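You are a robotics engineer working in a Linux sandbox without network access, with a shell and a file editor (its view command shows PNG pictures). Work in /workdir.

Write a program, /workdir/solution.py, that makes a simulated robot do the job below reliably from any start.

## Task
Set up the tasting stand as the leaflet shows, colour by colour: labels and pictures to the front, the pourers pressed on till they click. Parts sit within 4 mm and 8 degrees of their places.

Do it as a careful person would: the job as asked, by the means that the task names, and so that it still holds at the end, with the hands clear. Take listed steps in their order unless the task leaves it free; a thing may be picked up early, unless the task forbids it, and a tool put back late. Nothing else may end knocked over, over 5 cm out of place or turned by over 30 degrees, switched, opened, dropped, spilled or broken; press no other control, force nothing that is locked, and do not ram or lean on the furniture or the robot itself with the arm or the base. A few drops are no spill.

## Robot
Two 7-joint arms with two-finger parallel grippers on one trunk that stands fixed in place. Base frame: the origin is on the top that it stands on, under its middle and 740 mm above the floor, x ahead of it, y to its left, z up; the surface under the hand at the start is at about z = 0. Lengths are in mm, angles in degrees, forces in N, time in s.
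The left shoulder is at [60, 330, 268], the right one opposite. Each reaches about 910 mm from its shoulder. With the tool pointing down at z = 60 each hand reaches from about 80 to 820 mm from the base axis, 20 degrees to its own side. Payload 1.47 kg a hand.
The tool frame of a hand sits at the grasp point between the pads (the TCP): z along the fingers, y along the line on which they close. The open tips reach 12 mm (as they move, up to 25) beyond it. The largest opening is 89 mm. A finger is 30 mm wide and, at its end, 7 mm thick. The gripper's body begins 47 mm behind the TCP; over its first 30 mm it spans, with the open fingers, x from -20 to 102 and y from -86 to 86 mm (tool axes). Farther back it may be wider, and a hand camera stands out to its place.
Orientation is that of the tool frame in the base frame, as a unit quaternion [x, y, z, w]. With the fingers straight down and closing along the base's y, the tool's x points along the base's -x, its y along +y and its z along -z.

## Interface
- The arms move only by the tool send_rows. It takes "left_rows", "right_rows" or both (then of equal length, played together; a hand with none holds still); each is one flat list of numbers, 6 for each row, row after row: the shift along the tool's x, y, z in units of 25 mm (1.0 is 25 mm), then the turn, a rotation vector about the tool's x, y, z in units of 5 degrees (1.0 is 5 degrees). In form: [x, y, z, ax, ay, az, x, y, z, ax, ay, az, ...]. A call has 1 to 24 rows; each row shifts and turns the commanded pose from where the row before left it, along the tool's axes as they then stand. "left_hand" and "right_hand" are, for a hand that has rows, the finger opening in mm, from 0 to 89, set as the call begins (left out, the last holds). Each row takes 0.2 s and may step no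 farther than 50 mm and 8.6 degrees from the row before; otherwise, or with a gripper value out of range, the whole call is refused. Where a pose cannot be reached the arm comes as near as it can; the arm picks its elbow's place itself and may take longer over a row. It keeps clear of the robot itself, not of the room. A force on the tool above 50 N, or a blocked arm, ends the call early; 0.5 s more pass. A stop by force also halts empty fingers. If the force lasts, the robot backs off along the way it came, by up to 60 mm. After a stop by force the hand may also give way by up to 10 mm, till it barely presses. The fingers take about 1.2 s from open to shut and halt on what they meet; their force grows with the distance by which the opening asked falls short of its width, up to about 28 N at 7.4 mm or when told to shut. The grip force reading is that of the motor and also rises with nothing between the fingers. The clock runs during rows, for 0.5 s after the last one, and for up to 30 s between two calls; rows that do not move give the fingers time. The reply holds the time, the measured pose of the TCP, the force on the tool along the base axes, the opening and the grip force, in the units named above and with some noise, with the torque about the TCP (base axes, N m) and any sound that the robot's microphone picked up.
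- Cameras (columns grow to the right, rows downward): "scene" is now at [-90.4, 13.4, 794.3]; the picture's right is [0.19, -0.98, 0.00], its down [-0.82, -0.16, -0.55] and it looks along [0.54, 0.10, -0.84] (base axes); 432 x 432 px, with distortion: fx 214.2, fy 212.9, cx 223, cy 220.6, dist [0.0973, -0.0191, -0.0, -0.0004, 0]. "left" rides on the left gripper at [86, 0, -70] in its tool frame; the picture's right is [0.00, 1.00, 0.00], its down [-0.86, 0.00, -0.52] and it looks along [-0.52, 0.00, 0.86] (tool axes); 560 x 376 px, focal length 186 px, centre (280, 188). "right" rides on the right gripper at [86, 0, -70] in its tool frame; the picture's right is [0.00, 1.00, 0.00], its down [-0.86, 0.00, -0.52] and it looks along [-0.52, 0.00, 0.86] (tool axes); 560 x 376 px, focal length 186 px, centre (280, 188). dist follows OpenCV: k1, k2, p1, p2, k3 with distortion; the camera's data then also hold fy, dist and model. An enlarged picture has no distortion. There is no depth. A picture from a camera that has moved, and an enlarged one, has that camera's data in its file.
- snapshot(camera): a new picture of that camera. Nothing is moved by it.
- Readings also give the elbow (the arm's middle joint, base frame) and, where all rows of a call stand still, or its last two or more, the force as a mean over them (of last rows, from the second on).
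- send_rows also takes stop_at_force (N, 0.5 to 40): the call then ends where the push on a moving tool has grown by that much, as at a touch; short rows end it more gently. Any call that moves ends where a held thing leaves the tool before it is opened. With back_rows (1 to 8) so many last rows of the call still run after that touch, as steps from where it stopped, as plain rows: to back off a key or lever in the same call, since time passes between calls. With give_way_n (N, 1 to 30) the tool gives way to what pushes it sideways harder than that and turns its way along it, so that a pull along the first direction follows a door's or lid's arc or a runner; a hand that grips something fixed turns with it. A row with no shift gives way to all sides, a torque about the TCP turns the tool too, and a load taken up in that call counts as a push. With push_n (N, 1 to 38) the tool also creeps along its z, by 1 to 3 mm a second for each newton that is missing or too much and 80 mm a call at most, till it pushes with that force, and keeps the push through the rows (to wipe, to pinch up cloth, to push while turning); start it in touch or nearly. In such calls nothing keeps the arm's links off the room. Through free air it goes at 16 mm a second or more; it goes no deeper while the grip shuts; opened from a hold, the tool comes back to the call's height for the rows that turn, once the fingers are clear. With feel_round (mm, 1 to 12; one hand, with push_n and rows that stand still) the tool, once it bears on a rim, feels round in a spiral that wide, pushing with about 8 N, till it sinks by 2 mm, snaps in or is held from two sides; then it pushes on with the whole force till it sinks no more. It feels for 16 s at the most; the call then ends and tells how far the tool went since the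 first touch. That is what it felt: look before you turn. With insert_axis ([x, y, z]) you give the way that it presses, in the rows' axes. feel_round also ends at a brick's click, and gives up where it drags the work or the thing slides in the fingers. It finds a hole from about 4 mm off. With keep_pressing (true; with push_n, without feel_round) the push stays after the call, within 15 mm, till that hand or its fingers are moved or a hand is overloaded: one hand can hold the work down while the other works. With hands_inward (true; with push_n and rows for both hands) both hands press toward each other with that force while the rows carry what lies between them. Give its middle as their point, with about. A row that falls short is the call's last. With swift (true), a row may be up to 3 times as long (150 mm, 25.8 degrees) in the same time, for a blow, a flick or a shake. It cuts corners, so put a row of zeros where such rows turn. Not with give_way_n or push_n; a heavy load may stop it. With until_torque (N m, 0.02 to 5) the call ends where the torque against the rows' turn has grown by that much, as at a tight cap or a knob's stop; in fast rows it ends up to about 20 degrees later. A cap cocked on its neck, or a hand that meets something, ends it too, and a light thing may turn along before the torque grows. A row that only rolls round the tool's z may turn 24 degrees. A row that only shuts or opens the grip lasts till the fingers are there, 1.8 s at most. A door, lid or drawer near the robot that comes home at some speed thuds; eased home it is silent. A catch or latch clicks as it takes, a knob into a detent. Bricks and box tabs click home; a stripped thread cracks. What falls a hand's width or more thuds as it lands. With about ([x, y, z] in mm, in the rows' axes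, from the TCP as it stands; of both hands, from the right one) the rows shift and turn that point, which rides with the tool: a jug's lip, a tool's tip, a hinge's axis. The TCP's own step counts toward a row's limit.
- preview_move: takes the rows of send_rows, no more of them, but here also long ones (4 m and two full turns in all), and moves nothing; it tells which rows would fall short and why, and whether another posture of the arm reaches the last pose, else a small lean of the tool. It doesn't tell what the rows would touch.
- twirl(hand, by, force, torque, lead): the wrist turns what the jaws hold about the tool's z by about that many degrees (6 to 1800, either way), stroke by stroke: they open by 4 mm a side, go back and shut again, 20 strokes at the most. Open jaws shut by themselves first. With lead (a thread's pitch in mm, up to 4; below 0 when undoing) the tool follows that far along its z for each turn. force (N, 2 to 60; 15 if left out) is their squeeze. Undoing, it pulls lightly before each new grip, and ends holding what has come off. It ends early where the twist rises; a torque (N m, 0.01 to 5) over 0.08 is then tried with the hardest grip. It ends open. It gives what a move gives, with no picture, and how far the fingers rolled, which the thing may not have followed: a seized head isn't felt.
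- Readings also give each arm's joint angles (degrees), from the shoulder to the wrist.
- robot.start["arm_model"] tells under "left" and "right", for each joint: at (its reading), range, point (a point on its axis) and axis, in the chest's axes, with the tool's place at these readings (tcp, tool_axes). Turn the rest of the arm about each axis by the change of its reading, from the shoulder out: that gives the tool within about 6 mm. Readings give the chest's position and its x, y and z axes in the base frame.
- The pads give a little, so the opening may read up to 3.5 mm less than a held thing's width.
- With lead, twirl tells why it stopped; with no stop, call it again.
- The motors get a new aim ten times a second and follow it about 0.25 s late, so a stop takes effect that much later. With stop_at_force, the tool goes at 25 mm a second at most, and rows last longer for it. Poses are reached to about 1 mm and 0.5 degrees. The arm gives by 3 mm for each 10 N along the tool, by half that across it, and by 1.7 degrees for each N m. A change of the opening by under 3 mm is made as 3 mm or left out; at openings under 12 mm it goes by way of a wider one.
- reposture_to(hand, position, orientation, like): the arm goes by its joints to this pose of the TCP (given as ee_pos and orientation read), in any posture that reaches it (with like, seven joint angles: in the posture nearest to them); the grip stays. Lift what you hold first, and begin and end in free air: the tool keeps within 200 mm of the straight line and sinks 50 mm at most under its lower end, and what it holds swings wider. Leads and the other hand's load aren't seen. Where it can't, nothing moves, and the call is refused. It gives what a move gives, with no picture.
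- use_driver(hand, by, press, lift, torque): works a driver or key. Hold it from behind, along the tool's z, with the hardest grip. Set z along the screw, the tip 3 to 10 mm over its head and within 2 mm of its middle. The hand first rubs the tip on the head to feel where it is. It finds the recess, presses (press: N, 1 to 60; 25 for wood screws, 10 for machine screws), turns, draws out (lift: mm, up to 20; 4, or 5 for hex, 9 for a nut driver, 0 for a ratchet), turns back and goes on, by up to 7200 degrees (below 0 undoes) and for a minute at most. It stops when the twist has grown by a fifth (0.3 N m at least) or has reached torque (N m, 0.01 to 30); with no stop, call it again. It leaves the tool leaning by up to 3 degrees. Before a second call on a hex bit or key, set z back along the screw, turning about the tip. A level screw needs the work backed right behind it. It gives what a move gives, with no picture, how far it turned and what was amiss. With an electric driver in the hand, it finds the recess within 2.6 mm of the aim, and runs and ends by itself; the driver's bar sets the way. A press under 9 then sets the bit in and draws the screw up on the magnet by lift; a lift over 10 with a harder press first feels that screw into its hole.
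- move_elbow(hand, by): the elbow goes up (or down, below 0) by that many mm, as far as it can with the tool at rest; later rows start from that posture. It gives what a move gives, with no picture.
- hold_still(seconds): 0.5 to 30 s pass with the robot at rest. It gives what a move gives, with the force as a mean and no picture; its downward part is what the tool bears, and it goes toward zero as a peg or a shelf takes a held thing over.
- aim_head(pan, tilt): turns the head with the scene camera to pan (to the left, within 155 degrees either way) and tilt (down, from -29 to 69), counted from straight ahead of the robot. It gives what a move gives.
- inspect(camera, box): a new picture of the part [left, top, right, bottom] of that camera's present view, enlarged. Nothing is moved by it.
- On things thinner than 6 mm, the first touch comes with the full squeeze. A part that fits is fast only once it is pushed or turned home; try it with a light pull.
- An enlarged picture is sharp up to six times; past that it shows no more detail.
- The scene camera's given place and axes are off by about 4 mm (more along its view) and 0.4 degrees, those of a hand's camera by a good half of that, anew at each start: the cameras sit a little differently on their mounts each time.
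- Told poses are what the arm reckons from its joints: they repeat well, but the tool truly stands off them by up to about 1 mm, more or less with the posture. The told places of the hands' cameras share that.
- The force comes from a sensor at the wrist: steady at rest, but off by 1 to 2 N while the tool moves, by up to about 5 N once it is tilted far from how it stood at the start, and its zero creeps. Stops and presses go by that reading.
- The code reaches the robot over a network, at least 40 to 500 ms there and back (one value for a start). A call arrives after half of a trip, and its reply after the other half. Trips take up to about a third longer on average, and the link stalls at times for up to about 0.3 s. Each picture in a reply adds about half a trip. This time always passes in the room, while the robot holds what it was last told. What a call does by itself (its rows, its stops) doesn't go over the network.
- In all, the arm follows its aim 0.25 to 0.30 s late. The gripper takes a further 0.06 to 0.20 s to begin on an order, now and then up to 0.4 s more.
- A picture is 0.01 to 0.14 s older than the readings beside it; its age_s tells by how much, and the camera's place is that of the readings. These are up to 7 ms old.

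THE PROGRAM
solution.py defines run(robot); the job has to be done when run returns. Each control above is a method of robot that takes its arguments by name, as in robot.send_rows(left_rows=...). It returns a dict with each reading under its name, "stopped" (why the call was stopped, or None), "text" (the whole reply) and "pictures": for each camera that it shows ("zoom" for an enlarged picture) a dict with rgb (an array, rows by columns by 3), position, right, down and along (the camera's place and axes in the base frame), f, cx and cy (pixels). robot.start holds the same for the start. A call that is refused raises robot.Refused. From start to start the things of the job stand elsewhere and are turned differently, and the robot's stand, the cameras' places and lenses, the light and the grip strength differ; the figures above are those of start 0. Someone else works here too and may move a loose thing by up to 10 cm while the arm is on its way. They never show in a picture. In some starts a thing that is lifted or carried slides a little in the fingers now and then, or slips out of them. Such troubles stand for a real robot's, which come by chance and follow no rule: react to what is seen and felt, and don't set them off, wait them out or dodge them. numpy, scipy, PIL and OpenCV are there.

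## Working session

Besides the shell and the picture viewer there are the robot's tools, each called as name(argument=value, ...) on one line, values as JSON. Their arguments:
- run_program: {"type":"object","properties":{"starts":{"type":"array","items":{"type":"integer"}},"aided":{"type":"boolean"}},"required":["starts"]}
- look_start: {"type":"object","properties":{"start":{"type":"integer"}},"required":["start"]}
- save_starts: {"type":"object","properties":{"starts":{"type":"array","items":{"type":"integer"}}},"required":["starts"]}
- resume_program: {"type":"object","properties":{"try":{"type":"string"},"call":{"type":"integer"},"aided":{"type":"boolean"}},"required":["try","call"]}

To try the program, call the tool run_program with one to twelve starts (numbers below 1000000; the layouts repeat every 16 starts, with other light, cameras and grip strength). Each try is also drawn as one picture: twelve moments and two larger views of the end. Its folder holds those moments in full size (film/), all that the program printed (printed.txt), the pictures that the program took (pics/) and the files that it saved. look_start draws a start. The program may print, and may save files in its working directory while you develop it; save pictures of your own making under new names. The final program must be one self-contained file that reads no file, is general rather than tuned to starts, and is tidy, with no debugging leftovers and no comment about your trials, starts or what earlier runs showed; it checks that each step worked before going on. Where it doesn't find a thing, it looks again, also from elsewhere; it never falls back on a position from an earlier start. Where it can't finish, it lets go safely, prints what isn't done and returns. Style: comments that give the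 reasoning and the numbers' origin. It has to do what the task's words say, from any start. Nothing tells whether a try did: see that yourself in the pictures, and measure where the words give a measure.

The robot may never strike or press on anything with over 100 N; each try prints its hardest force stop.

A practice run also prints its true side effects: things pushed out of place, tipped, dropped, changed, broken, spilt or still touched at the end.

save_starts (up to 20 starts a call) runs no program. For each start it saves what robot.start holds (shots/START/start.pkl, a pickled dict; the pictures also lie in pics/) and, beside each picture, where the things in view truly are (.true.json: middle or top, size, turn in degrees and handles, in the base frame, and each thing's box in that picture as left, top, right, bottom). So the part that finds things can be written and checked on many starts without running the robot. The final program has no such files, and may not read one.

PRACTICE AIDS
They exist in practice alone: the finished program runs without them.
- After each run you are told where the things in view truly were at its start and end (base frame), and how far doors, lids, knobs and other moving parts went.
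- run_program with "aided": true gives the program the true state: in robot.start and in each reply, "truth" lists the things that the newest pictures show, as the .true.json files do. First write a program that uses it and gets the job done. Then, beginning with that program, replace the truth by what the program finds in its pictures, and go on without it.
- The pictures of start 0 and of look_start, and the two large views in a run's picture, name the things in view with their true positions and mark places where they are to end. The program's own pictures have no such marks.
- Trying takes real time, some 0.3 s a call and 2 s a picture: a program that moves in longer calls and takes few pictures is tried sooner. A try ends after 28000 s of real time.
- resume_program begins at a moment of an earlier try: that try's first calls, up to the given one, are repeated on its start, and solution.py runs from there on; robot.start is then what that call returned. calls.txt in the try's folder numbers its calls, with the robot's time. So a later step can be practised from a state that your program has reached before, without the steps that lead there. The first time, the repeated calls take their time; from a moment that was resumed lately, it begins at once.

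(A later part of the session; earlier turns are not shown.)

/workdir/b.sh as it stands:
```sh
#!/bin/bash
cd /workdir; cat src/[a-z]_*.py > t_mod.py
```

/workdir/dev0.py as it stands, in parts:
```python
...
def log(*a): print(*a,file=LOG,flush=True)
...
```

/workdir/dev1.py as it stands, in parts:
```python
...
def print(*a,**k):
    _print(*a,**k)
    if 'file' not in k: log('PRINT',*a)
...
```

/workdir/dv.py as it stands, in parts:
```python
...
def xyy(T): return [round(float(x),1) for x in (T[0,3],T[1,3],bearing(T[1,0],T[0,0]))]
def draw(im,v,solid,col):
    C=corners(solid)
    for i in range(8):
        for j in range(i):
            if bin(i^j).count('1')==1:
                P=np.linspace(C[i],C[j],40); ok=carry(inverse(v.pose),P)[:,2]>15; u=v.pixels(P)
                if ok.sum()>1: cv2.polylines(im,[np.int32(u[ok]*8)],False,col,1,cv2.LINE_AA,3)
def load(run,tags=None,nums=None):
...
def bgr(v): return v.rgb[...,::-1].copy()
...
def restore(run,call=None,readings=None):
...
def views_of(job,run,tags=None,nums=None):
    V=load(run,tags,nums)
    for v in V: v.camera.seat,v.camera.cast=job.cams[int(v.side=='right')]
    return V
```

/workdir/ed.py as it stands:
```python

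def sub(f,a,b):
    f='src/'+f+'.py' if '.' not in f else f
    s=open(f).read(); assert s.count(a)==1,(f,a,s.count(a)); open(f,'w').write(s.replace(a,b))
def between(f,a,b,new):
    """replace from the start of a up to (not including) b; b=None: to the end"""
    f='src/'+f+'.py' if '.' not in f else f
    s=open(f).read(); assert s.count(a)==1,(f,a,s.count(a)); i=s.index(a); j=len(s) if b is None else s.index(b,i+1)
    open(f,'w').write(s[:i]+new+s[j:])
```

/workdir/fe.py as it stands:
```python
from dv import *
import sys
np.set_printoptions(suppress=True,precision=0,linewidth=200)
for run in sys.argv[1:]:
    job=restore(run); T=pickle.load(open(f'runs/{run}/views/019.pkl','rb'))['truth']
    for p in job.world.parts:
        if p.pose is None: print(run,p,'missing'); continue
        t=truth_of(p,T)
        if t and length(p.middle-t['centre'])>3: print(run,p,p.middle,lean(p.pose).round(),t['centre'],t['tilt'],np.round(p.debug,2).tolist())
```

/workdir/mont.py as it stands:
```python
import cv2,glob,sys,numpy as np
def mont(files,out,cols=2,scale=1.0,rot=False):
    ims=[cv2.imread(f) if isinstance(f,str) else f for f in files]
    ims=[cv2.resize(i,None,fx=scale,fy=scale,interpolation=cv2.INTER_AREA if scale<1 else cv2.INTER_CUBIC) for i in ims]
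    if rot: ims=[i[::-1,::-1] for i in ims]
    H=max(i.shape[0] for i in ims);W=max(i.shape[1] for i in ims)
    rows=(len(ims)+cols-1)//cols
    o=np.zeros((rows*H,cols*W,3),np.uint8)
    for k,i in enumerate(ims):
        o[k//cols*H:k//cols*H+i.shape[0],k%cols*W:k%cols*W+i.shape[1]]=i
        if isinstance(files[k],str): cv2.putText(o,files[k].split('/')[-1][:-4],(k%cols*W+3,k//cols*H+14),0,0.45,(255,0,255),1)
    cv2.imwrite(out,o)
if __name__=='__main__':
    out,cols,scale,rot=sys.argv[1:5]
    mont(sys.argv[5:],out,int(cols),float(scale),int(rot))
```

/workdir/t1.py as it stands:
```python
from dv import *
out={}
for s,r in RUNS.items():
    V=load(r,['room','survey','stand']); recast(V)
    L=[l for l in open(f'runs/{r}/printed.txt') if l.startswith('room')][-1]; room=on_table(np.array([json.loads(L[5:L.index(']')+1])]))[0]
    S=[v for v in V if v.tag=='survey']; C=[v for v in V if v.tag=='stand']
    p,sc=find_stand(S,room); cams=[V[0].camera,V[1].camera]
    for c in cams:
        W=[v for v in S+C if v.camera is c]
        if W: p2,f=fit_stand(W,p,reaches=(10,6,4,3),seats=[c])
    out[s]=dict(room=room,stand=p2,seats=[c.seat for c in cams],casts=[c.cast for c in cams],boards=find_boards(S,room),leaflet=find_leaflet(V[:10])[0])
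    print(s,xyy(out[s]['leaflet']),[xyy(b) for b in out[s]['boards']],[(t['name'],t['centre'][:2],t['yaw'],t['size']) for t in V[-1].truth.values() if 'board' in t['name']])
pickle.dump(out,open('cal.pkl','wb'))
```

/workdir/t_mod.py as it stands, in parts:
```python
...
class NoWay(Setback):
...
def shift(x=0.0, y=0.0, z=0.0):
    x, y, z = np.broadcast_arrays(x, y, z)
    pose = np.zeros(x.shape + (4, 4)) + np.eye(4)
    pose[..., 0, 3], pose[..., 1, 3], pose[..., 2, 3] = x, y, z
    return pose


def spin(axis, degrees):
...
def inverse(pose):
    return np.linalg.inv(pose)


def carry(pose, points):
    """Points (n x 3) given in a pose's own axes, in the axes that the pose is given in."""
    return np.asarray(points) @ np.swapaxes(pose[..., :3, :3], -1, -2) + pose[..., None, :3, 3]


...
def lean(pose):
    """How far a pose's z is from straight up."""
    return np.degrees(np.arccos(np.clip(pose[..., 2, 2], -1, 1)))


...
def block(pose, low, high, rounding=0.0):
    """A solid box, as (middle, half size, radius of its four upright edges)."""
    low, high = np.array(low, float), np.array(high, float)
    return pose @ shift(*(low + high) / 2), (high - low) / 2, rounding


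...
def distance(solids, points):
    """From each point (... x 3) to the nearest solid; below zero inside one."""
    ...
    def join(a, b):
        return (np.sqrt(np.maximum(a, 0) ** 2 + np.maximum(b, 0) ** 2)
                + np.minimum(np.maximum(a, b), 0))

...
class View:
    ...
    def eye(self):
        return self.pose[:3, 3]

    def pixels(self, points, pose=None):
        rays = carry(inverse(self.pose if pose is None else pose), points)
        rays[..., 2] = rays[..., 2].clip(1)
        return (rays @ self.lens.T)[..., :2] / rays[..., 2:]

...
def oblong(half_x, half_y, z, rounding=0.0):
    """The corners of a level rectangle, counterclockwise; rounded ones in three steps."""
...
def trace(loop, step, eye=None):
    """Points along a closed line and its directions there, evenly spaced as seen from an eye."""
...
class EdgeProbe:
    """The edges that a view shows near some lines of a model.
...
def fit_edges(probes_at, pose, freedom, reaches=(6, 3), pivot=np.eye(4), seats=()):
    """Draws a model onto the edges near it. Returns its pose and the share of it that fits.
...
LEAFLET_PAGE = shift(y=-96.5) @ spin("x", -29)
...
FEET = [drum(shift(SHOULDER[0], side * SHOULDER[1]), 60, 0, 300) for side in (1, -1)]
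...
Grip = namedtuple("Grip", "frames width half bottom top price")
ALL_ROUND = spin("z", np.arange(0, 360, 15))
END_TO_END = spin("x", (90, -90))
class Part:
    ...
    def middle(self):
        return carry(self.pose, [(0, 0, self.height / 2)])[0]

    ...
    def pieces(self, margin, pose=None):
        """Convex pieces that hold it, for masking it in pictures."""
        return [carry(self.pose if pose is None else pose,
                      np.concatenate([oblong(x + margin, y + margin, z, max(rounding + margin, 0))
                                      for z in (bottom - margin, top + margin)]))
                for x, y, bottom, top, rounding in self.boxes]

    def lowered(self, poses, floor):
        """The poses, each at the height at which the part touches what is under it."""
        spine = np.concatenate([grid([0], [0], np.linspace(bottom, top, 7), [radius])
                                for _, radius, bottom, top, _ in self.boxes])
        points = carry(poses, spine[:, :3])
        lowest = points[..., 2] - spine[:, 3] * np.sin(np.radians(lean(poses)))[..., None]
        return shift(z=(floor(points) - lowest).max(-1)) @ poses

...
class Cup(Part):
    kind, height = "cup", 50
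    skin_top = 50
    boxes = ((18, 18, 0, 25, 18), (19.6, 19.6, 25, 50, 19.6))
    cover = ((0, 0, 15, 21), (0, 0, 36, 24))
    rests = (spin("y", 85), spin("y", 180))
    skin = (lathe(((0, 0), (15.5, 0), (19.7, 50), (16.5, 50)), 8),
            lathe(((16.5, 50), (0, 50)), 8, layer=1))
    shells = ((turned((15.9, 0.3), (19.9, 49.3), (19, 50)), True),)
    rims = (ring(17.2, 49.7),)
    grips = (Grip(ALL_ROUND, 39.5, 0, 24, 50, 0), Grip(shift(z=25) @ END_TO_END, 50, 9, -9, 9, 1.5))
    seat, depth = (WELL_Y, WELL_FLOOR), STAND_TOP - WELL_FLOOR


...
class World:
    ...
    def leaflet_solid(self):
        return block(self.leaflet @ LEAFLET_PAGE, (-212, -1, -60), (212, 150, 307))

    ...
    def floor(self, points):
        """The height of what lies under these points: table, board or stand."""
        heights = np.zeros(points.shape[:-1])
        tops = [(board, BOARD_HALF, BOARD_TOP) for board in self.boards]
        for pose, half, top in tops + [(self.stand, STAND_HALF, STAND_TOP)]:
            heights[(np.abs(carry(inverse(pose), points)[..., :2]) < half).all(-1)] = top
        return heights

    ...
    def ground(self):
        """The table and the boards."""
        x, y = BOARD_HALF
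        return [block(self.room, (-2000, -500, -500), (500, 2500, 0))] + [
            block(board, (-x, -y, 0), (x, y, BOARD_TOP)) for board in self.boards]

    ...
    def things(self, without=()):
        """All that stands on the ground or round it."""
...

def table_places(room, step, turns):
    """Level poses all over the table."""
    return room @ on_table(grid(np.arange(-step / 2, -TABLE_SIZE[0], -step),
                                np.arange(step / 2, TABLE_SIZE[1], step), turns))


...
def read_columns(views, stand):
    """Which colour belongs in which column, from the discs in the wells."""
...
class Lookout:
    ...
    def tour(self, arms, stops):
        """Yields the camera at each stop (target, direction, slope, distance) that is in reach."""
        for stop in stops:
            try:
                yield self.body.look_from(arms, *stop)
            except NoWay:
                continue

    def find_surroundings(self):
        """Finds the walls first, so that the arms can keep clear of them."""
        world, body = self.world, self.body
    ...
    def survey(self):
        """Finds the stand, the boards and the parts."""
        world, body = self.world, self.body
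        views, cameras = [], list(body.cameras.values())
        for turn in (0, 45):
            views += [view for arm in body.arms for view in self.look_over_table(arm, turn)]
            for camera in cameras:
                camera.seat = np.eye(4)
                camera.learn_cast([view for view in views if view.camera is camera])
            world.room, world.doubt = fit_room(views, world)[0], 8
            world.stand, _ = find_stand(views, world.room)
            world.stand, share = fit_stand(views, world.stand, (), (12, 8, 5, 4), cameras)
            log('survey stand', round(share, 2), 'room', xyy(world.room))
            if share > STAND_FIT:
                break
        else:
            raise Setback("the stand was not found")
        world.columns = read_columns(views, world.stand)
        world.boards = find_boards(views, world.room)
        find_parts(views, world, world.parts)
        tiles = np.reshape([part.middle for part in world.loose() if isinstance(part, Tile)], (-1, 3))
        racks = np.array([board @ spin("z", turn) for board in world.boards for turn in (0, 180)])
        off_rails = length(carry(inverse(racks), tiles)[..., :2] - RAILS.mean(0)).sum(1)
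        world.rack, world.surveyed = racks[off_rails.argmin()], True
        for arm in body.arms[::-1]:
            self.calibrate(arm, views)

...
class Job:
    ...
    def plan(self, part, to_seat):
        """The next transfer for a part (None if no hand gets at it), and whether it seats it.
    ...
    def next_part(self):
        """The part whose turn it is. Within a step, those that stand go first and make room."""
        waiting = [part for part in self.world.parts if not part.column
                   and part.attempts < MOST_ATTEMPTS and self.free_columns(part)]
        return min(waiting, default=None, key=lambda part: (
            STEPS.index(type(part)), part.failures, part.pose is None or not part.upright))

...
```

View /workdir/v/a.png

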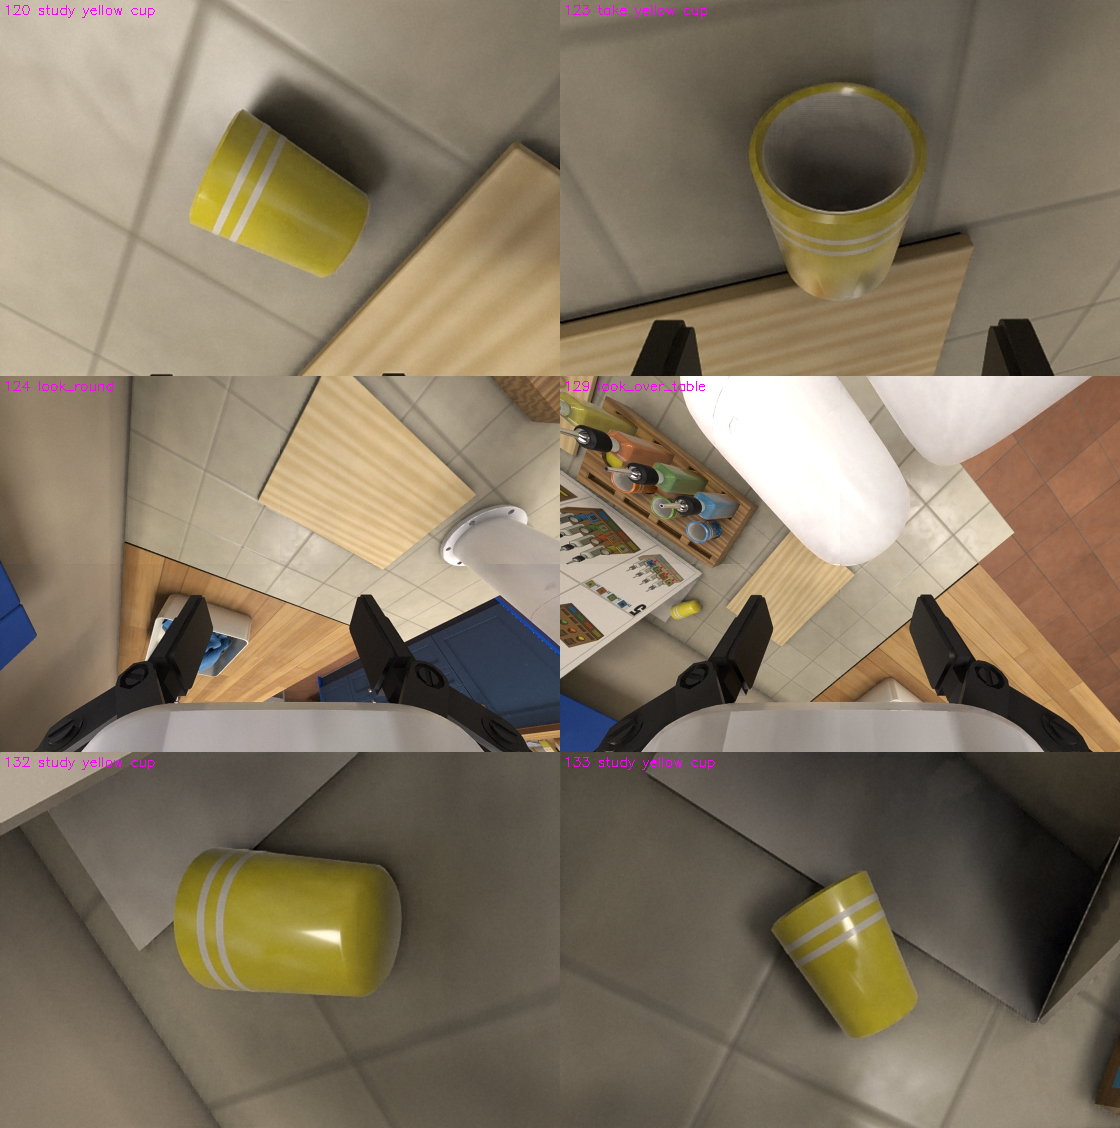

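```bash
cd /workdir && export OMP_NUM_THREADS=1 && cat > t.py <<'E'
from dv import *
np.set_printoptions(suppress=True,precision=0,linewidth=200)
job=restore('022_start13',550); w=job.world; p=[p for p in w.parts if str(p)=='yellow cup'][0]
print(carry(inverse(w.leaflet)@p.pose,[(0,0,0),(0,0,50)]), xyy(inverse(w.room)@w.leaflet), xyy(w.leaflet))
V=views_of(job,'022_start13',None,[132,133,128,131,134,136]); print(V[0].truth.get('leaflet'))
ims=[]
for v in V:
    im=bgr(v); draw(im,v,block(w.leaflet@LEAFLET_PAGE,(-212,0,0),(212,3,307)),(0,0,255)); draw(im,v,block(w.leaflet,(-212,-96,0),(212,96,1)),(0,255,0))
    if im.shape[0]>400:
        c=v.pixels(p.middle[None])[0].astype(int); c=np.clip(c,(280,188),(840,564)); im=im[c[1]-188:c[1]+188,c[0]-280:c[0]+280]
    ims.append(im)
mont(ims[:4],'v/a.png',2,1)
for r in ('021_start4','021_start7','021_start12','022_start6','022_start11','016_start8'):
    j=restore(r); t=pickle.load(open(f'runs/{r}/views/019.pkl','rb'))['truth'].get('leaflet'); print(r,xyy(j.world.leaflet),t and (t['centre'],t['yaw']),xyy(inverse(j.world.room)@j.world.leaflet))
E
python t.py
```

```text
[[-245.  -16.   15.]
 [-219.   26.   20.]] [-125.9, 518.7, -89.6] [551.0, 63.1, -80.8]
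{'name': 'leaflet', 'centre': [551.0, 60.0, 133.0], 'size': [420.0, 193.0, 265.0], 'yaw': -81.0, 'tilt': 0, 'foot_top_z': [0.0, 265.0]}
021_start4 [632.3, 84.3, -83.7] ([628.0, 79.0, 133.0], -83.0) [-94.0, 596.6, -91.7]
021_start7 [553.5, 113.2, -84.6] ([556.0, 113.0, 133.0], -85.0) [-111.9, 590.5, -92.0]
021_start12 [618.9, 43.5, -93.8] None [-108.3, 576.3, -91.8]
022_start6 [552.0, 75.5, -82.4] None [-101.6, 542.0, -88.0]
022_start11 [591.2, 29.6, -87.5] ([587.0, 24.0, 133.0], -88.0) [-96.1, 577.7, -90.1]
016_start8 [613.4, 125.6, -76.6] ([612.0, 122.0, 133.0], -76.0) [-110.2, 584.9, -88.5]
```

View /workdir/v/a.png

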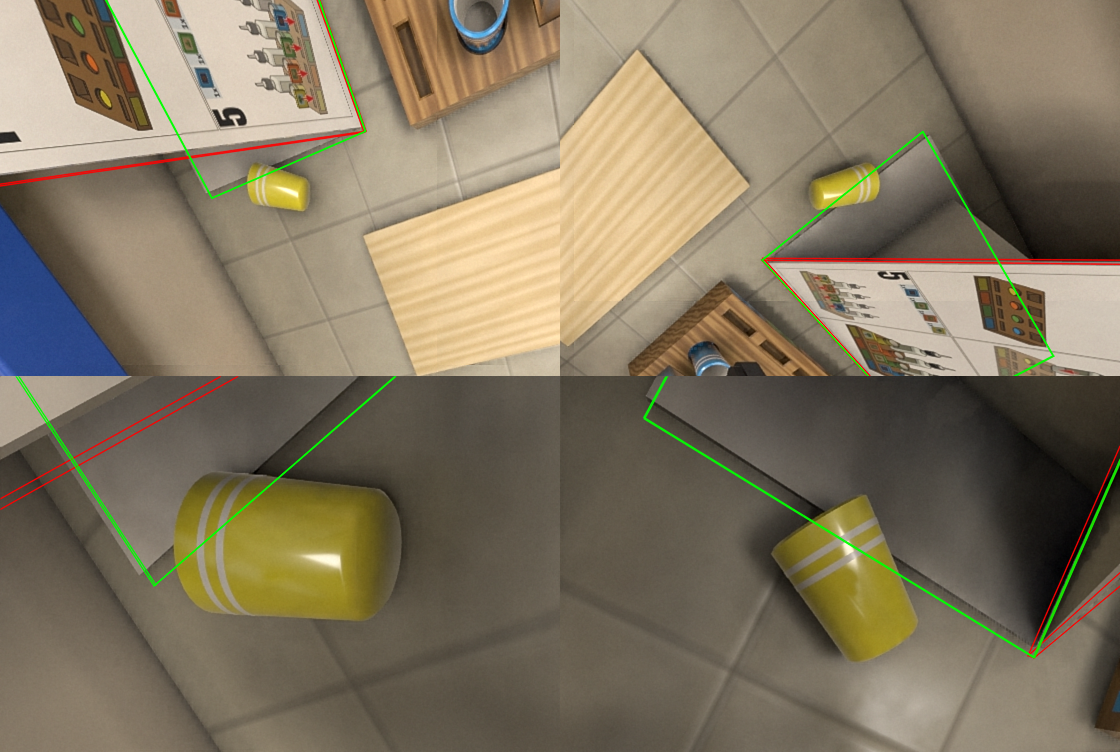

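```bash
cd /workdir && export OMP_NUM_THREADS=1 && cat > /tmp/e.py <<'E'
import sys; sys.path.insert(0,'/workdir')
from ed import *
sub('d_world','(-212, -1, -60), (212, 150, 307))','(-212, -1, -3), (212, 6, 307))')
sub('d_world','''    grips = (Grip(ALL_ROUND, 39.5, 0, 24, 50, 0), Grip(shift(z=25) @ END_TO_END, 50, 9, -9, 9, 1.5))
''','''    grips = (Grip(ALL_ROUND, 39.5, 0, 24, 50, 0), Grip(ALL_ROUND, 35.5, 0, 8, 25, 1.5),
             Grip(shift(z=25) @ ALL_ROUND[::6] @ END_TO_END[0], 50, 9, -9, 9, 1.5))
'''.replace('shift(z=25) @ ALL_ROUND[::6] @ END_TO_END[0]','shift(z=25) @ END_TO_END'))
sub('e_find','def table_places','''def fit_leaflet(views, pose):
    """The leaflet's exact pose, from the edges of its page."""
    rim = trace(carry(LEAFLET_PAGE @ shift(z=152.5) @ spin("x", 90), oblong(210, 152.5, 0)), 5)
    return fit_edges(lambda pose, reach: [EdgeProbe(view, pose, rim, reach) for view in views],
                     pose, (8, 8, 0, 0, 0, 2), (12, 6, 4))[0]


def table_places''')
sub('h_look','''        world.columns = read_columns(views, world.stand)
''','''        world.columns = read_columns(views, world.stand)
        world.leaflet = fit_leaflet(views, world.leaflet)
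''')
E
python /tmp/e.py && ./b.sh; cat > t.py <<'E'
from dv import *
np.set_printoptions(suppress=True,precision=0,linewidth=200)
job=restore('022_start13',550); w=job.world; p=[p for p in w.parts if str(p)=='yellow cup'][0]
t=time.time(); plan,seat=job.plan(p,True); print(plan and (plan.cost,plan.width,180-lean(plan.grasp),lean(plan.goal)),time.time()-t)
for r in ('021_start4','021_start7','022_start11','022_start13','016_start8'):
    j=restore(r); V=views_of(j,r,['look_over_table'],range(20)); t=V[-1].truth.get('leaflet'); print(r,xyy(j.world.leaflet),xyy(fit_leaflet(V,j.world.leaflet)),t and (t['centre'],t['yaw']))
E
python t.py
cat > mc.py <<'E'
# drops a part at random places and asks the planner for a way to get it
from dv import *
import sys
np.set_printoptions(suppress=True,precision=0,linewidth=200)
kind=globals()[sys.argv[1]]; N=int(sys.argv[2]); out=[]
for run in sys.argv[3:]:
    rng=np.random.default_rng(int(run.split('start')[1]))
    calls=[int(l.split()[5]) for l in open(f'runs/{run}/log.txt') if l.startswith('=== advance') and l.split()[3]==kind.kind]
    res=[]
    for n in range(N):
        call=rng.choice(calls); job=restore(run,call); w=job.world; p=job.next_part()
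        if not isinstance(p,kind) or p.pose is None: continue
        S=w.things([p])+FEET+w.ground()[1:]; a=p.middle; b=w.stand[:3,3]; skin=np.concatenate(p.pieces(0,np.eye(4)))
        skin=np.r_[skin,np.concatenate(p.skin)[:,:3]]
        def free(T):
            P=carry(T,skin); m=carry(inverse(w.room),P)
            return distance(S,P[P[:,2]>P[:,2].min()+1.5]).min()>0 and m[:,0].min()>-790 and m[:,1].max()<1195
        w.doubt,doubt=0,w.doubt; S=w.things([p])+FEET+w.ground()[1:]; w.doubt=doubt
        while True:
            c=a+(b-a)*rng.uniform()+rng.normal(size=3)*50
            T=p.lowered(shift(*c[:2])@spin('z',rng.uniform(0,360))@p.rests[{Tile:1,Pourer:1}.get(kind,0)]@shift(z=-p.height/2),w.floor)
            if free(T) and np.ptp(w.floor(carry(T,skin)))==0: break
        if kind is Cup:
            apex=carry(T,[(0,0,-185)])[0]*(1,1,0); step=shift(*apex)@spin('z',rng.choice([-.4,.4]))@shift(*-apex)
            for _ in range(int(rng.uniform(0,300))):
                U=p.lowered(step@T,w.floor)
                if U[2,3]>T[2,3]+1 or not free(U): break
                T=U
        p.pose=T; p.bad_picks=[]; p.laid_out=False; t=time.time()
        try: plan,seat=job.plan(p,True)
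        except Setback as e: plan=None; print(e)
        res.append('%.0f%s'%(plan.cost,'s' if seat else 'u' if lean(plan.goal)<20 else 'l') if plan else 'X')
        if not plan:
            gaps=[distance([s],carry(T,skin)).min() for s in S]
            print(' fail',run,call,'room',carry(inverse(w.room),[p.middle])[0],'leaflet',carry(inverse(w.leaflet),[p.middle])[0,:2],'stand',carry(inverse(w.stand),[p.middle])[0,:2],'base',p.middle[:2],'t %.0f'%(time.time()-t)); out.append((run,call,T))
    print(run,' '.join(res),flush=True)
pickle.dump(out,open('/tmp/mc_%s_%s.pkl'%(sys.argv[1],sys.argv[3]),'wb'))
E
(python mc.py Cup 25 022_start13 021_start4 022_start11 > /tmp/m1 & python mc.py Cup 25 022_start6 021_start7 021_start12 > /tmp/m2; wait); cat /tmp/m1 /tmp/m2
```

```text
(np.float64(9.359521714505227), 35.5, np.float64(135.0), np.float64(85.0)) 3.706249475479126
021_start4 [632.3, 84.3, -83.7] [633.8, 80.4, -82.7] ([628.0, 79.0, 133.0], -83.0)
021_start7 [553.5, 113.2, -84.6] [556.7, 112.5, -85.4] ([556.0, 113.0, 133.0], -85.0)
022_start11 [591.2, 29.6, -87.5] [590.5, 32.5, -88.3] ([587.0, 24.0, 133.0], -88.0)
022_start13 [551.0, 63.1, -80.8] [553.1, 61.4, -80.7] ([551.0, 60.0, 133.0], -81.0)
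016_start8 [613.4, 125.6, -76.6] [613.2, 122.8, -76.3] ([612.0, 122.0, 133.0], -76.0)
 fail 022_start13 558 room [-115.  560.   20.] leaflet [-41.  11.] stand [ -51. -230.] base [556. 105.] t 4
 fail 022_start13 550 room [-178.  707.   20.] leaflet [-189.  -51.] stand [ 101. -177.] base [470. 241.] t 4
 fail 022_start13 543 room [-30. 736.  20.] leaflet [-217.   97.] stand [ 120. -327.] base [612. 293.] t 3
022_start13 11l 4s 5s 8s 7s X 9s 5s 9l 4l 10l 5s 6s 8l 4s X 3l 4s 6s 7s 4s 4s X 9s 4s
 fail 021_start4 562 room [-558.  864.   20.] leaflet [-253. -472.] stand [-228.  223.] base [135. 284.] t 5
021_start4 4s 3l 4s 7s 5l 4s 3l 6s 2l 5s 9s 5s 5s 4s 4s 4s 10s 12s 5l 6s 5l X 4s 7u 7s
 fail 022_start11 441 room [-220.  619.   20.] leaflet [ -41. -124.] stand [-50. 115.] base [466.  65.] t 5
022_start11 4s 7u 5s 5s 4s 5s 4s 4s 4s 4s 4s 8s 4s 9s 6s X 4s 10s 5s 4s 4s 4l 4s 7s 5s
022_start6 5s 4l 5l 5s 5s 9s 5s 4s 5l 4s 6s 5s 5l 5s 4s 4s 5s 8l 3l 5s 3l 6l 4s 4s 5s
 fail 021_start7 496 room [-525.  793.   20.] leaflet [-187. -420.] stand [-115.  171.] base [118. 261.] t 4
 fail 021_start7 390 room [-501.  826.   20.] leaflet [-222. -397.] stand [-92. 205.] base [138. 297.] t 4
021_start7 9u 5s 5s 12l X 8s 6s 8s 2l 4s 7l 7l 5l 5l 5s 5s 8s 5s 5l 6s 4s 5s 4s X 7l
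 fail 021_start12 505 room [-608.  803.   20.] leaflet [-211. -506.] stand [-265. -114.] base [128. 288.] t 4
021_start12 4s 5s 5s X 5s 7l 5s 4s 4s 6s 5s 4s 7s 9l 4s 4s 7s 4l 4s 4s 9s 4s 9s 5s 7s
```

```bash
cd /workdir && export OMP_NUM_THREADS=1 && cat > /tmp/e.py <<'E'
import sys; sys.path.insert(0,'/workdir')
from ed import *
sub('d_world','''        return block(self.leaflet @ LEAFLET_PAGE, (-212, -1, -3), (212, 6, 307))''','''        """The page, with the 5 mm by which its place is in doubt. The easel is open behind it."""
        return block(self.leaflet @ LEAFLET_PAGE, (-215, -3, -3), (215, 8, 310))''')
between('e_find','def fit_leaflet','def table_places','')
sub('h_look','''        world.leaflet = fit_leaflet(views, world.leaflet)
''','')
sub('h_look','''            except NoWay:
                continue
''','''            except NoWay:
                continue
            except Setback as setback:
                print(setback)
''')
E
python /tmp/e.py && ./b.sh; head -4 t.py > t1.py; python t1.py; (timeout 550 python mc.py Tile 15 022_start13 021_start4 022_start11 022_start6 021_start7 > /tmp/m1 & (timeout 270 python mc.py Pourer 12 022_start13 021_start7 021_start12; timeout 270 python mc.py Bottle 12 022_start13 022_start6 022_start11) > /tmp/m2; wait); cat /tmp/m1 /tmp/m2; ./mk.sh t_mod.py dev0.py dev1.py
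```

```text
(np.float64(11.182271517555183), 35.5, np.float64(135.0), np.float64(85.0)) 3.668344259262085
022_start13 5l 4l 4l 5l 4l 4l 4l 4l 5l 3l 7l 4l 5l 4l 12u
021_start4 4l 3l 4l 4l 4l 6l 4l 4l 4l 10l 3l 5l 10u 4l 4l
022_start11 6l 4l 4l 8u 11l 3l 4l 4l 4l 4l 5l 6l 4l 6l 4l
022_start6 5l 5l 5l 4l 4l 4l 5l 4l 5l 4l 8u 6l 5l 5l 6l
021_start7 4l 8u 7u 4l 4l 4l 4l 5l 4l 4l 4l 7u 4l 7u 7u
022_start13 7s 3l 7s 3l 8s 6l 8s 8s 7s 3l 11s 5l
021_start7 7s 9s 3l 7s 6s 7s 7s 7s 3l 7s 7s 6s
 fail 021_start12 391 room [-332.  693.   12.] leaflet [-109. -227.] stand [-61. 102.] base [400. 168.] t 2
021_start12 7s 7s 4l 7s 11l 7s 10s X 2l 3l 7s 8s
022_start13 3l 4u 2l 5u 5u 5u 5u 3l 4u 3l 7u 2l
022_start6 4u 2l 4u 2l 6u 5u 5u 4u 4u 4u 4u 4u
022_start11 4u 4u 6u 5u 5u 6u 4u 4u 5u 6u 4u 4u
```

run_program(starts=[2,14,0,9], aided=true)

```text
start 2: the program ran to its end; ended at 1098 s after 678 calls; force stops 0; side effects: none; picture: runs/025_start2/film.png
truly, at the start (base frame, mm): tasting stand middle [287.0, -112.0, 19.0], turned -122.0 degrees; yellow sample bottle middle [241.0, 191.0, 72.0], turned -55.0 degrees; yellow picture tile middle [387.0, -449.0, 30.0], turned -60.0 degrees; orange sample bottle middle [280.0, 334.0, 72.0], turned 54.0 degrees; orange liqueur cup middle [114.0, 129.0, 34.0], turned -15.0 degrees; orange picture tile middle [403.0, -336.0, 30.0], turned -60.0 degrees; green sample bottle middle [352.0, 112.0, 18.0], turned -55.0 degrees; green picture tile middle [342.0, -371.0, 30.0], turned -60.0 degrees; blue sample bottle middle [310.0, 213.0, 72.0], turned 44.0 degrees; blue picture tile middle [448.0, -414.0, 30.0], turned -60.0 degrees; black pourer middle [524.0, -266.0, 36.0], turned -60.0 degrees; black pourer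 middle [569.0, -344.0, 36.0], turned -60.0 degrees; black pourer middle [438.0, -343.0, 20.0], turned -145.0 degrees; black pourer middle [508.0, -379.0, 36.0], turned -60.0 degrees; pourer board middle [460.0, -355.0, 10.0], turned -60.0 degrees; leaflet middle [556.0, 47.0, 133.0], turned -54.0 degrees
truly, at the end (base frame, mm): tasting stand middle [287.0, -112.0, 19.0], turned -122.0 degrees; yellow sample bottle middle [390.0, -52.0, 77.0], turned -121.0 degrees; yellow liqueur cup middle [338.0, -21.0, 55.0], turned -153.0 degrees; yellow picture tile middle [289.0, 10.0, 47.0], turned -123.0 degrees; orange sample bottle middle [353.0, -111.0, 77.0], turned -121.0 degrees; orange liqueur cup middle [301.0, -79.0, 55.0], turned 13.0 degrees; orange picture tile middle [252.0, -49.0, 47.0], turned -122.0 degrees; green sample bottle middle [314.0, -172.0, 77.0], turned -123.0 degrees; green liqueur cup middle [263.0, -141.0, 55.0], turned -55.0 degrees; green picture tile middle [215.0, -108.0, 47.0], turned -122.0 degrees; blue sample bottle middle [278.0, -229.0, 77.0], turned -123.0 degrees; blue liqueur cup middle [225.0, -197.0, 55.0], turned 102.0 degrees; blue picture tile middle [177.0, -166.0, 47.0], turned -122.0 degrees; black pourer middle [314.0, -172.0, 153.0], turned -50.0 degrees; black pourer middle [390.0, -52.0, 153.0], turned -55.0 degrees; black pourer middle [278.0, -229.0, 153.0], turned 42.0 degrees
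no hand can get at the black pourer
The tasting stand is set up.

start 14: the program ran to its end; ended at 912 s after 557 calls; force stops 0; side effects: none; picture: runs/025_start14/film.png
truly, at the start (base frame, mm): tasting stand middle [297.0, 45.0, 19.0], turned 164.0 degrees; yellow sample bottle middle [295.0, 327.0, 72.0], turned 102.0 degrees; yellow liqueur cup middle [290.0, 252.0, 34.0], turned 37.0 degrees; yellow picture tile middle [296.0, -308.0, 30.0], turned -72.0 degrees; orange sample bottle middle [393.0, 429.0, 72.0], turned -156.0 degrees; orange liqueur cup middle [197.0, 279.0, 34.0], turned -144.0 degrees; orange picture tile middle [335.0, -200.0, 30.0], turned -72.0 degrees; green sample bottle middle [389.0, 178.0, 18.0], turned -74.0 degrees; green picture tile middle [268.0, -222.0, 30.0], turned -72.0 degrees; blue sample bottle middle [387.0, 353.0, 72.0], turned -25.0 degrees; blue picture tile middle [362.0, -286.0, 30.0], turned -72.0 degrees; black pourer middle [468.0, -157.0, 36.0], turned -72.0 degrees; black pourer middle [496.0, -243.0, 36.0], turned -72.0 degrees; black pourer middle [401.0, -179.0, 36.0], turned -72.0 degrees; black pourer middle [429.0, -265.0, 36.0], turned -72.0 degrees; leaflet middle [587.0, 80.0, 133.0], turned -77.0 degrees
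truly, at the end (base frame, mm): tasting stand middle [297.0, 45.0, 19.0], turned 164.0 degrees; yellow sample bottle middle [382.0, -38.0, 77.0], turned 162.0 degrees; yellow liqueur cup middle [400.0, 21.0, 55.0], turned 100.0 degrees; yellow picture tile middle [416.0, 77.0, 47.0], turned 163.0 degrees; orange sample bottle middle [315.0, -15.0, 77.0], turned 166.0 degrees; orange liqueur cup middle [332.0, 43.0, 55.0], turned 0.0 degrees; orange picture tile middle [349.0, 96.0, 47.0], turned 164.0 degrees; green sample bottle middle [249.0, 2.0, 77.0], turned 163.0 degrees; green liqueur cup middle [266.0, 61.0, 55.0], turned -68.0 degrees; green picture tile middle [282.0, 117.0, 47.0], turned 163.0 degrees; blue sample bottle middle [181.0, 22.0, 77.0], turned 163.0 degrees; blue liqueur cup middle [200.0, 80.0, 55.0], turned 53.0 degrees; blue picture tile middle [214.0, 137.0, 47.0], turned 164.0 degrees; black pourer middle [382.0, -38.0, 153.0], turned 19.0 degrees; black pourer middle [249.0, 2.0, 153.0], turned -24.0 degrees; black pourer middle [181.0, 22.0, 153.0], turned 22.0 degrees
The tasting stand is set up.

start 0: the program ran to its end; ended at 3358 s after 1944 calls; force stops 0; side effects: none; picture: runs/025_start0/film.png
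truly, at the start (base frame, mm): tasting stand middle [419.0, 130.0, 19.0], turned -84.0 degrees; yellow sample bottle middle [661.0, 396.0, 18.0], turned -10.0 degrees; yellow liqueur cup middle [513.0, 414.0, 34.0], turned -30.0 degrees; yellow picture tile middle [218.0, -237.0, 30.0], turned -88.0 degrees; orange sample bottle middle [556.0, 580.0, 18.0], turned 99.0 degrees; orange liqueur cup middle [357.0, 333.0, 34.0], turned 146.0 degrees; orange picture tile middle [284.0, -144.0, 30.0], turned -88.0 degrees; green sample bottle middle [429.0, 333.0, 72.0], turned -125.0 degrees; green liqueur cup middle [422.0, 398.0, 34.0], turned 176.0 degrees; green picture tile middle [214.0, -147.0, 30.0], turned -88.0 degrees; blue sample bottle middle [653.0, 346.0, 18.0], turned -5.0 degrees; blue liqueur cup middle [325.0, 435.0, 34.0], turned 76.0 degrees; blue picture tile middle [287.0, -234.0, 30.0], turned -88.0 degrees; black pourer middle [424.0, -138.0, 36.0], turned -88.0 degrees; black pourer middle [427.0, -228.0, 36.0], turned -88.0 degrees; black pourer middle [354.0, -141.0, 36.0], turned -88.0 degrees
truly, at the end (base frame, mm): tasting stand middle [420.0, 130.0, 19.0], turned -84.0 degrees; yellow sample bottle middle [463.0, 240.0, 77.0], turned -87.0 degrees; yellow liqueur cup middle [402.0, 234.0, 55.0], turned 79.0 degrees; yellow picture tile middle [345.0, 227.0, 47.0], turned -84.0 degrees; orange sample bottle middle [469.0, 172.0, 77.0], turned -84.0 degrees; orange liqueur cup middle [409.0, 164.0, 55.0], turned 143.0 degrees; orange picture tile middle [353.0, 157.0, 47.0], turned -84.0 degrees; green sample bottle middle [478.0, 101.0, 77.0], turned -85.0 degrees; green liqueur cup middle [417.0, 95.0, 55.0], turned 86.0 degrees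; green picture tile middle [360.0, 88.0, 47.0], turned -84.0 degrees; blue sample bottle middle [485.0, 32.0, 77.0], turned -84.0 degrees; blue liqueur cup middle [425.0, 24.0, 55.0], turned -19.0 degrees; blue picture tile middle [368.0, 18.0, 47.0], turned -84.0 degrees; black pourer middle [421.0, -135.0, 36.0], turned -98.0 degrees; black pourer middle [469.0, 172.0, 153.0], turned 37.0 degrees; black pourer middle [478.0, 101.0, 153.0], turned -83.0 degrees
the black pourer is not where it was
the black pourer is not where it was
the black pourer doesn't go into its seat
the black pourer doesn't go into its seat
the black pourer is not where it was
the black pourer doesn't go into its seat
the black pourer doesn't go into its seat
the black pourer is not where it was
the black pourer has been moved
the black pourer is not where it was
the black pourer doesn't go into its seat
the black pourer is not where it was
the black pourer doesn't go into its seat
the black pourer doesn't go into its seat
the black pourer is not where it was
the black pourer doesn't go into its seat
the black pourer doesn't go into its seat
the black pourer is not where it was
the black pourer doesn't go into its seat
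the black pourer doesn't go into its seat
the black pourer is not where it was
the black pourer doesn't go into its seat
the black pourer came down on something
the black pourer had to be let go
the black pourer doesn't go into its seat
the black pourer is not where it was
the black pourer doesn't go into its seat
the black pourer doesn't go into its seat
the black pourer doesn't go into its seat
the black pourer came down on something
the black pourer had to be let go
the black pourer doesn't go into its seat
the black pourer doesn't go into its seat
the black pourer doesn't go into its seat
the orange cup has been moved
Not done: black pourer, black pourer, black pourer

start 9: the program ran to its end; ended at 1172 s after 797 calls; force stops 0; side effects: none; picture: runs/025_start9/film.png
truly, at the start (base frame, mm): tasting stand middle [372.0, 2.0, 19.0], turned 87.0 degrees; yellow sample bottle middle [684.0, 290.0, 18.0], turned -97.0 degrees; yellow liqueur cup middle [489.0, 376.0, 34.0], turned -9.0 degrees; yellow picture tile middle [164.0, -273.0, 30.0], turned -101.0 degrees; orange sample bottle middle [611.0, 450.0, 18.0], turned -111.0 degrees; orange liqueur cup middle [313.0, 191.0, 18.0], turned 172.0 degrees; orange picture tile middle [249.0, -198.0, 30.0], turned -101.0 degrees; green sample bottle middle [507.0, 306.0, 72.0], turned -46.0 degrees; green liqueur cup middle [424.0, 378.0, 34.0], turned -135.0 degrees; green picture tile middle [181.0, -184.0, 30.0], turned -101.0 degrees; blue sample bottle middle [513.0, 118.0, 18.0], turned -5.0 degrees; blue liqueur cup middle [414.0, 238.0, 34.0], turned -122.0 degrees; blue picture tile middle [232.0, -286.0, 30.0], turned -101.0 degrees; black pourer middle [387.0,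 -224.0, 36.0], turned -101.0 degrees; black pourer middle [370.0, -312.0, 36.0], turned -101.0 degrees; black pourer middle [303.0, -186.0, 23.0], turned -2.0 degrees
truly, at the end (base frame, mm): tasting stand middle [372.0, 2.0, 19.0], turned 87.0 degrees; yellow sample bottle middle [313.0, -100.0, 77.0], turned 84.0 degrees; yellow liqueur cup middle [372.0, -104.0, 55.0], turned -142.0 degrees; yellow picture tile middle [431.0, -106.0, 47.0], turned 87.0 degrees; orange sample bottle middle [317.0, -31.0, 77.0], turned 86.0 degrees; orange liqueur cup middle [377.0, -33.0, 55.0], turned -168.0 degrees; orange picture tile middle [435.0, -37.0, 47.0], turned 87.0 degrees; green sample bottle middle [321.0, 39.0, 77.0], turned 86.0 degrees; green liqueur cup middle [381.0, 36.0, 55.0], turned 0.0 degrees; green picture tile middle [439.0, 33.0, 47.0], turned 87.0 degrees; blue sample bottle middle [325.0, 110.0, 77.0], turned 87.0 degrees; blue liqueur cup middle [385.0, 107.0, 55.0], turned 172.0 degrees; blue picture tile middle [443.0, 103.0, 47.0], turned 87.0 degrees; black pourer middle [317.0, -31.0, 153.0], turned 150.0 degrees; black pourer middle [321.0, 39.0, 153.0], turned -1.0 degrees; black pourer middle [313.0, -100.0, 153.0], turned -180.0 degrees
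the black pourer has been moved
the black pourer is not where it was
the black pourer is not where it was
the black pourer is not where it was
The tasting stand is set up.
```

```bash
cd /workdir; export OMP_NUM_THREADS=1; python ov.py 025_start2 025_start14 025_start9 | grep -v REFUSED | cut -c1-180; python ov.py 025_start0 | grep -v REFUSED | cut -c1-160 | head -50; python fe.py 025_start0 025_start9
```

```text
## 025_start2
    the left arm has no clear way
    the left arm has no clear way
    room [983.6,-377.6,32.3] guess [978.0,-352.5,36.3]
    survey stand 0.8 room [961.0,-378.8,33.0]
    found [0.7,0.68,0.74,0.75,0.76,0.75,0.74,0.72,0.72,0.69,0.76,0.88,0.73,0.64,0.58,0.71]
orange bottle call 148 view 27 cpu 78
    felt
green bottle call 195 view 42 cpu 82
     plan right cost 5.7 w 36 open 48 tilt 60 tcp [-27. 0. 74.] goal [264. 206. 9.] lean 0
black pourer call 246 view 56 cpu 87
    felt
black pourer call 308 view 73 cpu 92
    felt
black pourer call 340 view 82 cpu 95
    PRINT no hand can get at the black pourer
orange tile call 345 view 84 cpu 99
     held err [ 0.3 0.2 -2.9] tilt 7/1 yaw -0/0
black pourer call 364 view 89 cpu 103
     plan right cost 7.2 w 28 open 46 tilt 45 tcp [-17. 5. 18.] goal [ 276. -230. 126.] lean 0
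green cup call 442 view 113 cpu 118
    felt
blue cup call 467 view 121 cpu 123
    478 796.3 w 88.7 0.1 [38,-54,18,121,31,139,22] dq 135 STRAY [ 4. 82. 152. 129. -8. 106. 128.] 
     plan left cost 7.8 w 50 open 68 tilt 90 tcp [-14. 15. 25.] goal [213. 198. 27.] lean 85
    530 875.1 w 50.0 22.6 [-21,-42,11,83,45,-48,-130] dq 29 STRAY [ -48. -46. 7. 89. 44. -36. -101.] 
     held err [-2.6 0.9 -1.1] tilt 84/84 yaw -86/8
blue cup call 542 view 126 cpu 140
blue tile call 641 view 156 cpu 146
     held err [-1.1 -0.4 2.1] tilt 1/3 yaw -122/-122
    PRINT The tasting stand is set up.
  min: -F -27 -25 study 0.47 0.56 hover 0.54 0.61 stand 0.76 0.77 -short -11.7 -11.7 placed 0.56 0.65 inspect 0.59 0.59 neck 0.6 0.63 header 0.059 0.084
## 025_start14
    room [819.1,-483.9,12.8] guess [818.0,-454.3,13.0]
    survey stand 0.77 room [827.6,-480.2,13.0]
    found [0.67,0.66,0.84,0.7,0.73,0.73,0.72,0.69,0.65,0.68,0.74,0.7,0.81,0.71,0.57,0.75]
orange bottle call 139 view 32 cpu 84
    felt
black pourer call 246 view 64 cpu 93
    felt
green cup call 398 view 105 cpu 116
blue tile call 524 view 142 cpu 133
    PRINT The tasting stand is set up.
  min: -F -21 -21 study 0.49 0.49 hover 0.57 0.59 -short -21.2 -11.9 stand 0.71 0.72 placed 0.62 0.63 inspect 0.49 0.53 neck 0.54 0.55 header 0.058 0.085
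## 025_start9
    room [586.8,-657.1,-12.4] guess [584.2,-683.9,-12.1]
    survey stand 0.77 room [599.1,-650.4,-11.1]
    found [0.71,0.76,0.66,0.8,0.8,0.77,0.74,0.72,0.72,0.83,0.75,0.74,0.75,0.73,0.52,0.79]
green bottle call 104 view 25 cpu 91
    gone [(0.0,'black pourer'),(0.57,'green bottle'),(0.58,'blue cup')] 6
    PRINT the black pourer has been moved
black pourer call 136 view 31 cpu 96
    PRINT the black pourer is not where it was
black pourer call 158 view 36 cpu 99
    PRINT the black pourer is not where it was
black pourer call 348 view 84 cpu 117
    PRINT the black pourer is not where it was
black pourer call 462 view 114 cpu 134
     plan right cost 5.3 w 28 open 46 tilt 45 tcp [-16. 0. 23.] goal [313. -99. 126.] lean 0
    felt
black pourer call 492 view 123 cpu 137
    512 753.6 stopped in row 5 (right hand): the held thing left the tool; the commanded pose is now the measured one
yellow tile call 679 view 169 cpu 160
blue tile call 760 view 190 cpu 168
    PRINT The tasting stand is set up.
  min: -F -27 -26 study 0.0 0.08 hover 0.58 0.59 -short -11.5 -1.8 stand 0.76 0.78 placed 0.58 0.58 inspect 0.33 0.56 neck 0.59 0.61 header 0.061 0.077
## 025_start0
    room [712.7,-515.8,-2.4] guess [707.2,-493.4,-3.3]
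    survey stand 0.73 room [723.1,-519.6,-2.0]
    found [0.79,0.74,0.71,0.77,0.7,0.7,0.7,0.68,0.74,0.68,0.72,0.75,0.7,0.69,0.64,0.73]
yellow bottle call 112 view 29 cpu 80
     plan left cost 6.3 w 36 open 44 tilt 90 tcp [-30. 0. 25.] goal [395. 602. 18.] lean 90
yellow bottle call 133 view 34 cpu 83
yellow bottle call 155 view 39 cpu 85
    166 248.6 w 53.5 0.1 [-40,0,4,127,12,52,-68] dq 21 STRAY [-61. -0. 25. 127. 12. 52. -68.] 
    167 249.8 w 53.5 0.2 [-39,1,4,126,10,53,-92] dq 26 STRAY [-65. 1. 30. 126. 9. 53. -92.] 
orange bottle call 204 view 51 cpu 88
    228 342.7 w 53.5 0.0 [-6,0,-28,128,16,46,32] dq 21 STRAY [-27. 0. -6. 127. 16. 46. 32.] 
    229 344.0 w 53.5 0.0 [-5,1,-27,127,14,46,16] dq 26 STRAY [-32. 1. -0. 127. 13. 46. 17.] 
    230 345.4 w 53.5 0.0 [-5,2,-26,126,11,46,1] dq 32 STRAY [-36. 1. 6. 127. 10. 45. 1.] 
    231 346.7 w 53.5 0.0 [-5,2,-25,126,9,46,-16] dq 21 STRAY [-25. 2. -4. 126. 8. 45. -14.] 
blue bottle call 248 view 58 cpu 91
     plan left cost 6.7 w 36 open 48 tilt 135 tcp [-19. 0. -3.] goal [425. 538. 18.] lean 90
     held err [ 1.3 -1.7 9.1] tilt 90/100 yaw 138/28
black pourer call 352 view 85 cpu 100
    felt
black pourer call 392 view 94 cpu 102
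    PRINT the black pourer is not where it was
black pourer call 418 view 99 cpu 104
    PRINT the black pourer is not where it was
black pourer call 440 view 104 cpu 108
    felt
     held err [ 4.8 -3.3 39. ] tilt 0/1 yaw 5/-88
     held err [-0.1 -1. 39.3] tilt 0/0 yaw 7/-88
    felt
     held err [ 4.8 -2.6 37.6] tilt 0/1 yaw 6/-86
     held err [ 0.5 -1.3 38.5] tilt 0/0 yaw 6/-86
     held err [ 3.8 -3.2 37.2] tilt 1/1 yaw 7/-86
    felt
     held err [ 4.1 -3.8 37.1] tilt 1/1 yaw 6/-85
    PRINT the black pourer doesn't go into its seat
black pourer call 493 view 124 cpu 111
    felt
    felt
    felt
     held err [-1.3 0.5 -2.5] tilt 1/2 yaw 80/-3
     held err [ 1. 1.7 -3.7] tilt 2/3 yaw -0/-84
    PRINT the black pourer doesn't go into its seat
black pourer call 547 view 144 cpu 114
    PRINT the black pourer is not where it was
black pourer call 570 view 149 cpu 118
     held err [ 2.5 -2.2 32.5] tilt 1/1 yaw 51/-84
    felt
     held err [ 3.1 -2.2 31.3] tilt 1/1 yaw 51/-83
     held err [ 0.1 -0.1 36.6] tilt 0/0 yaw 51/-83
     held err [ 2.2 -1.6 32.1] tilt 0/0 yaw 51/-83
025_start0 orange bottle [557. 580.  15.] 90.0 [556.0, 580.0, 18.0] 90 [0.74, 0.74, 0.57]
025_start0 black pourer [ 356. -232.   37.] 0.0 [427.0, -228.0, 36.0] 0 [0.7, 0.7, 0.56]
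025_start9 black pourer [318. 176.  27.] 0.0 [303.0, -186.0, 23.0] 90 [0.77, 0.77, 0.16]
```

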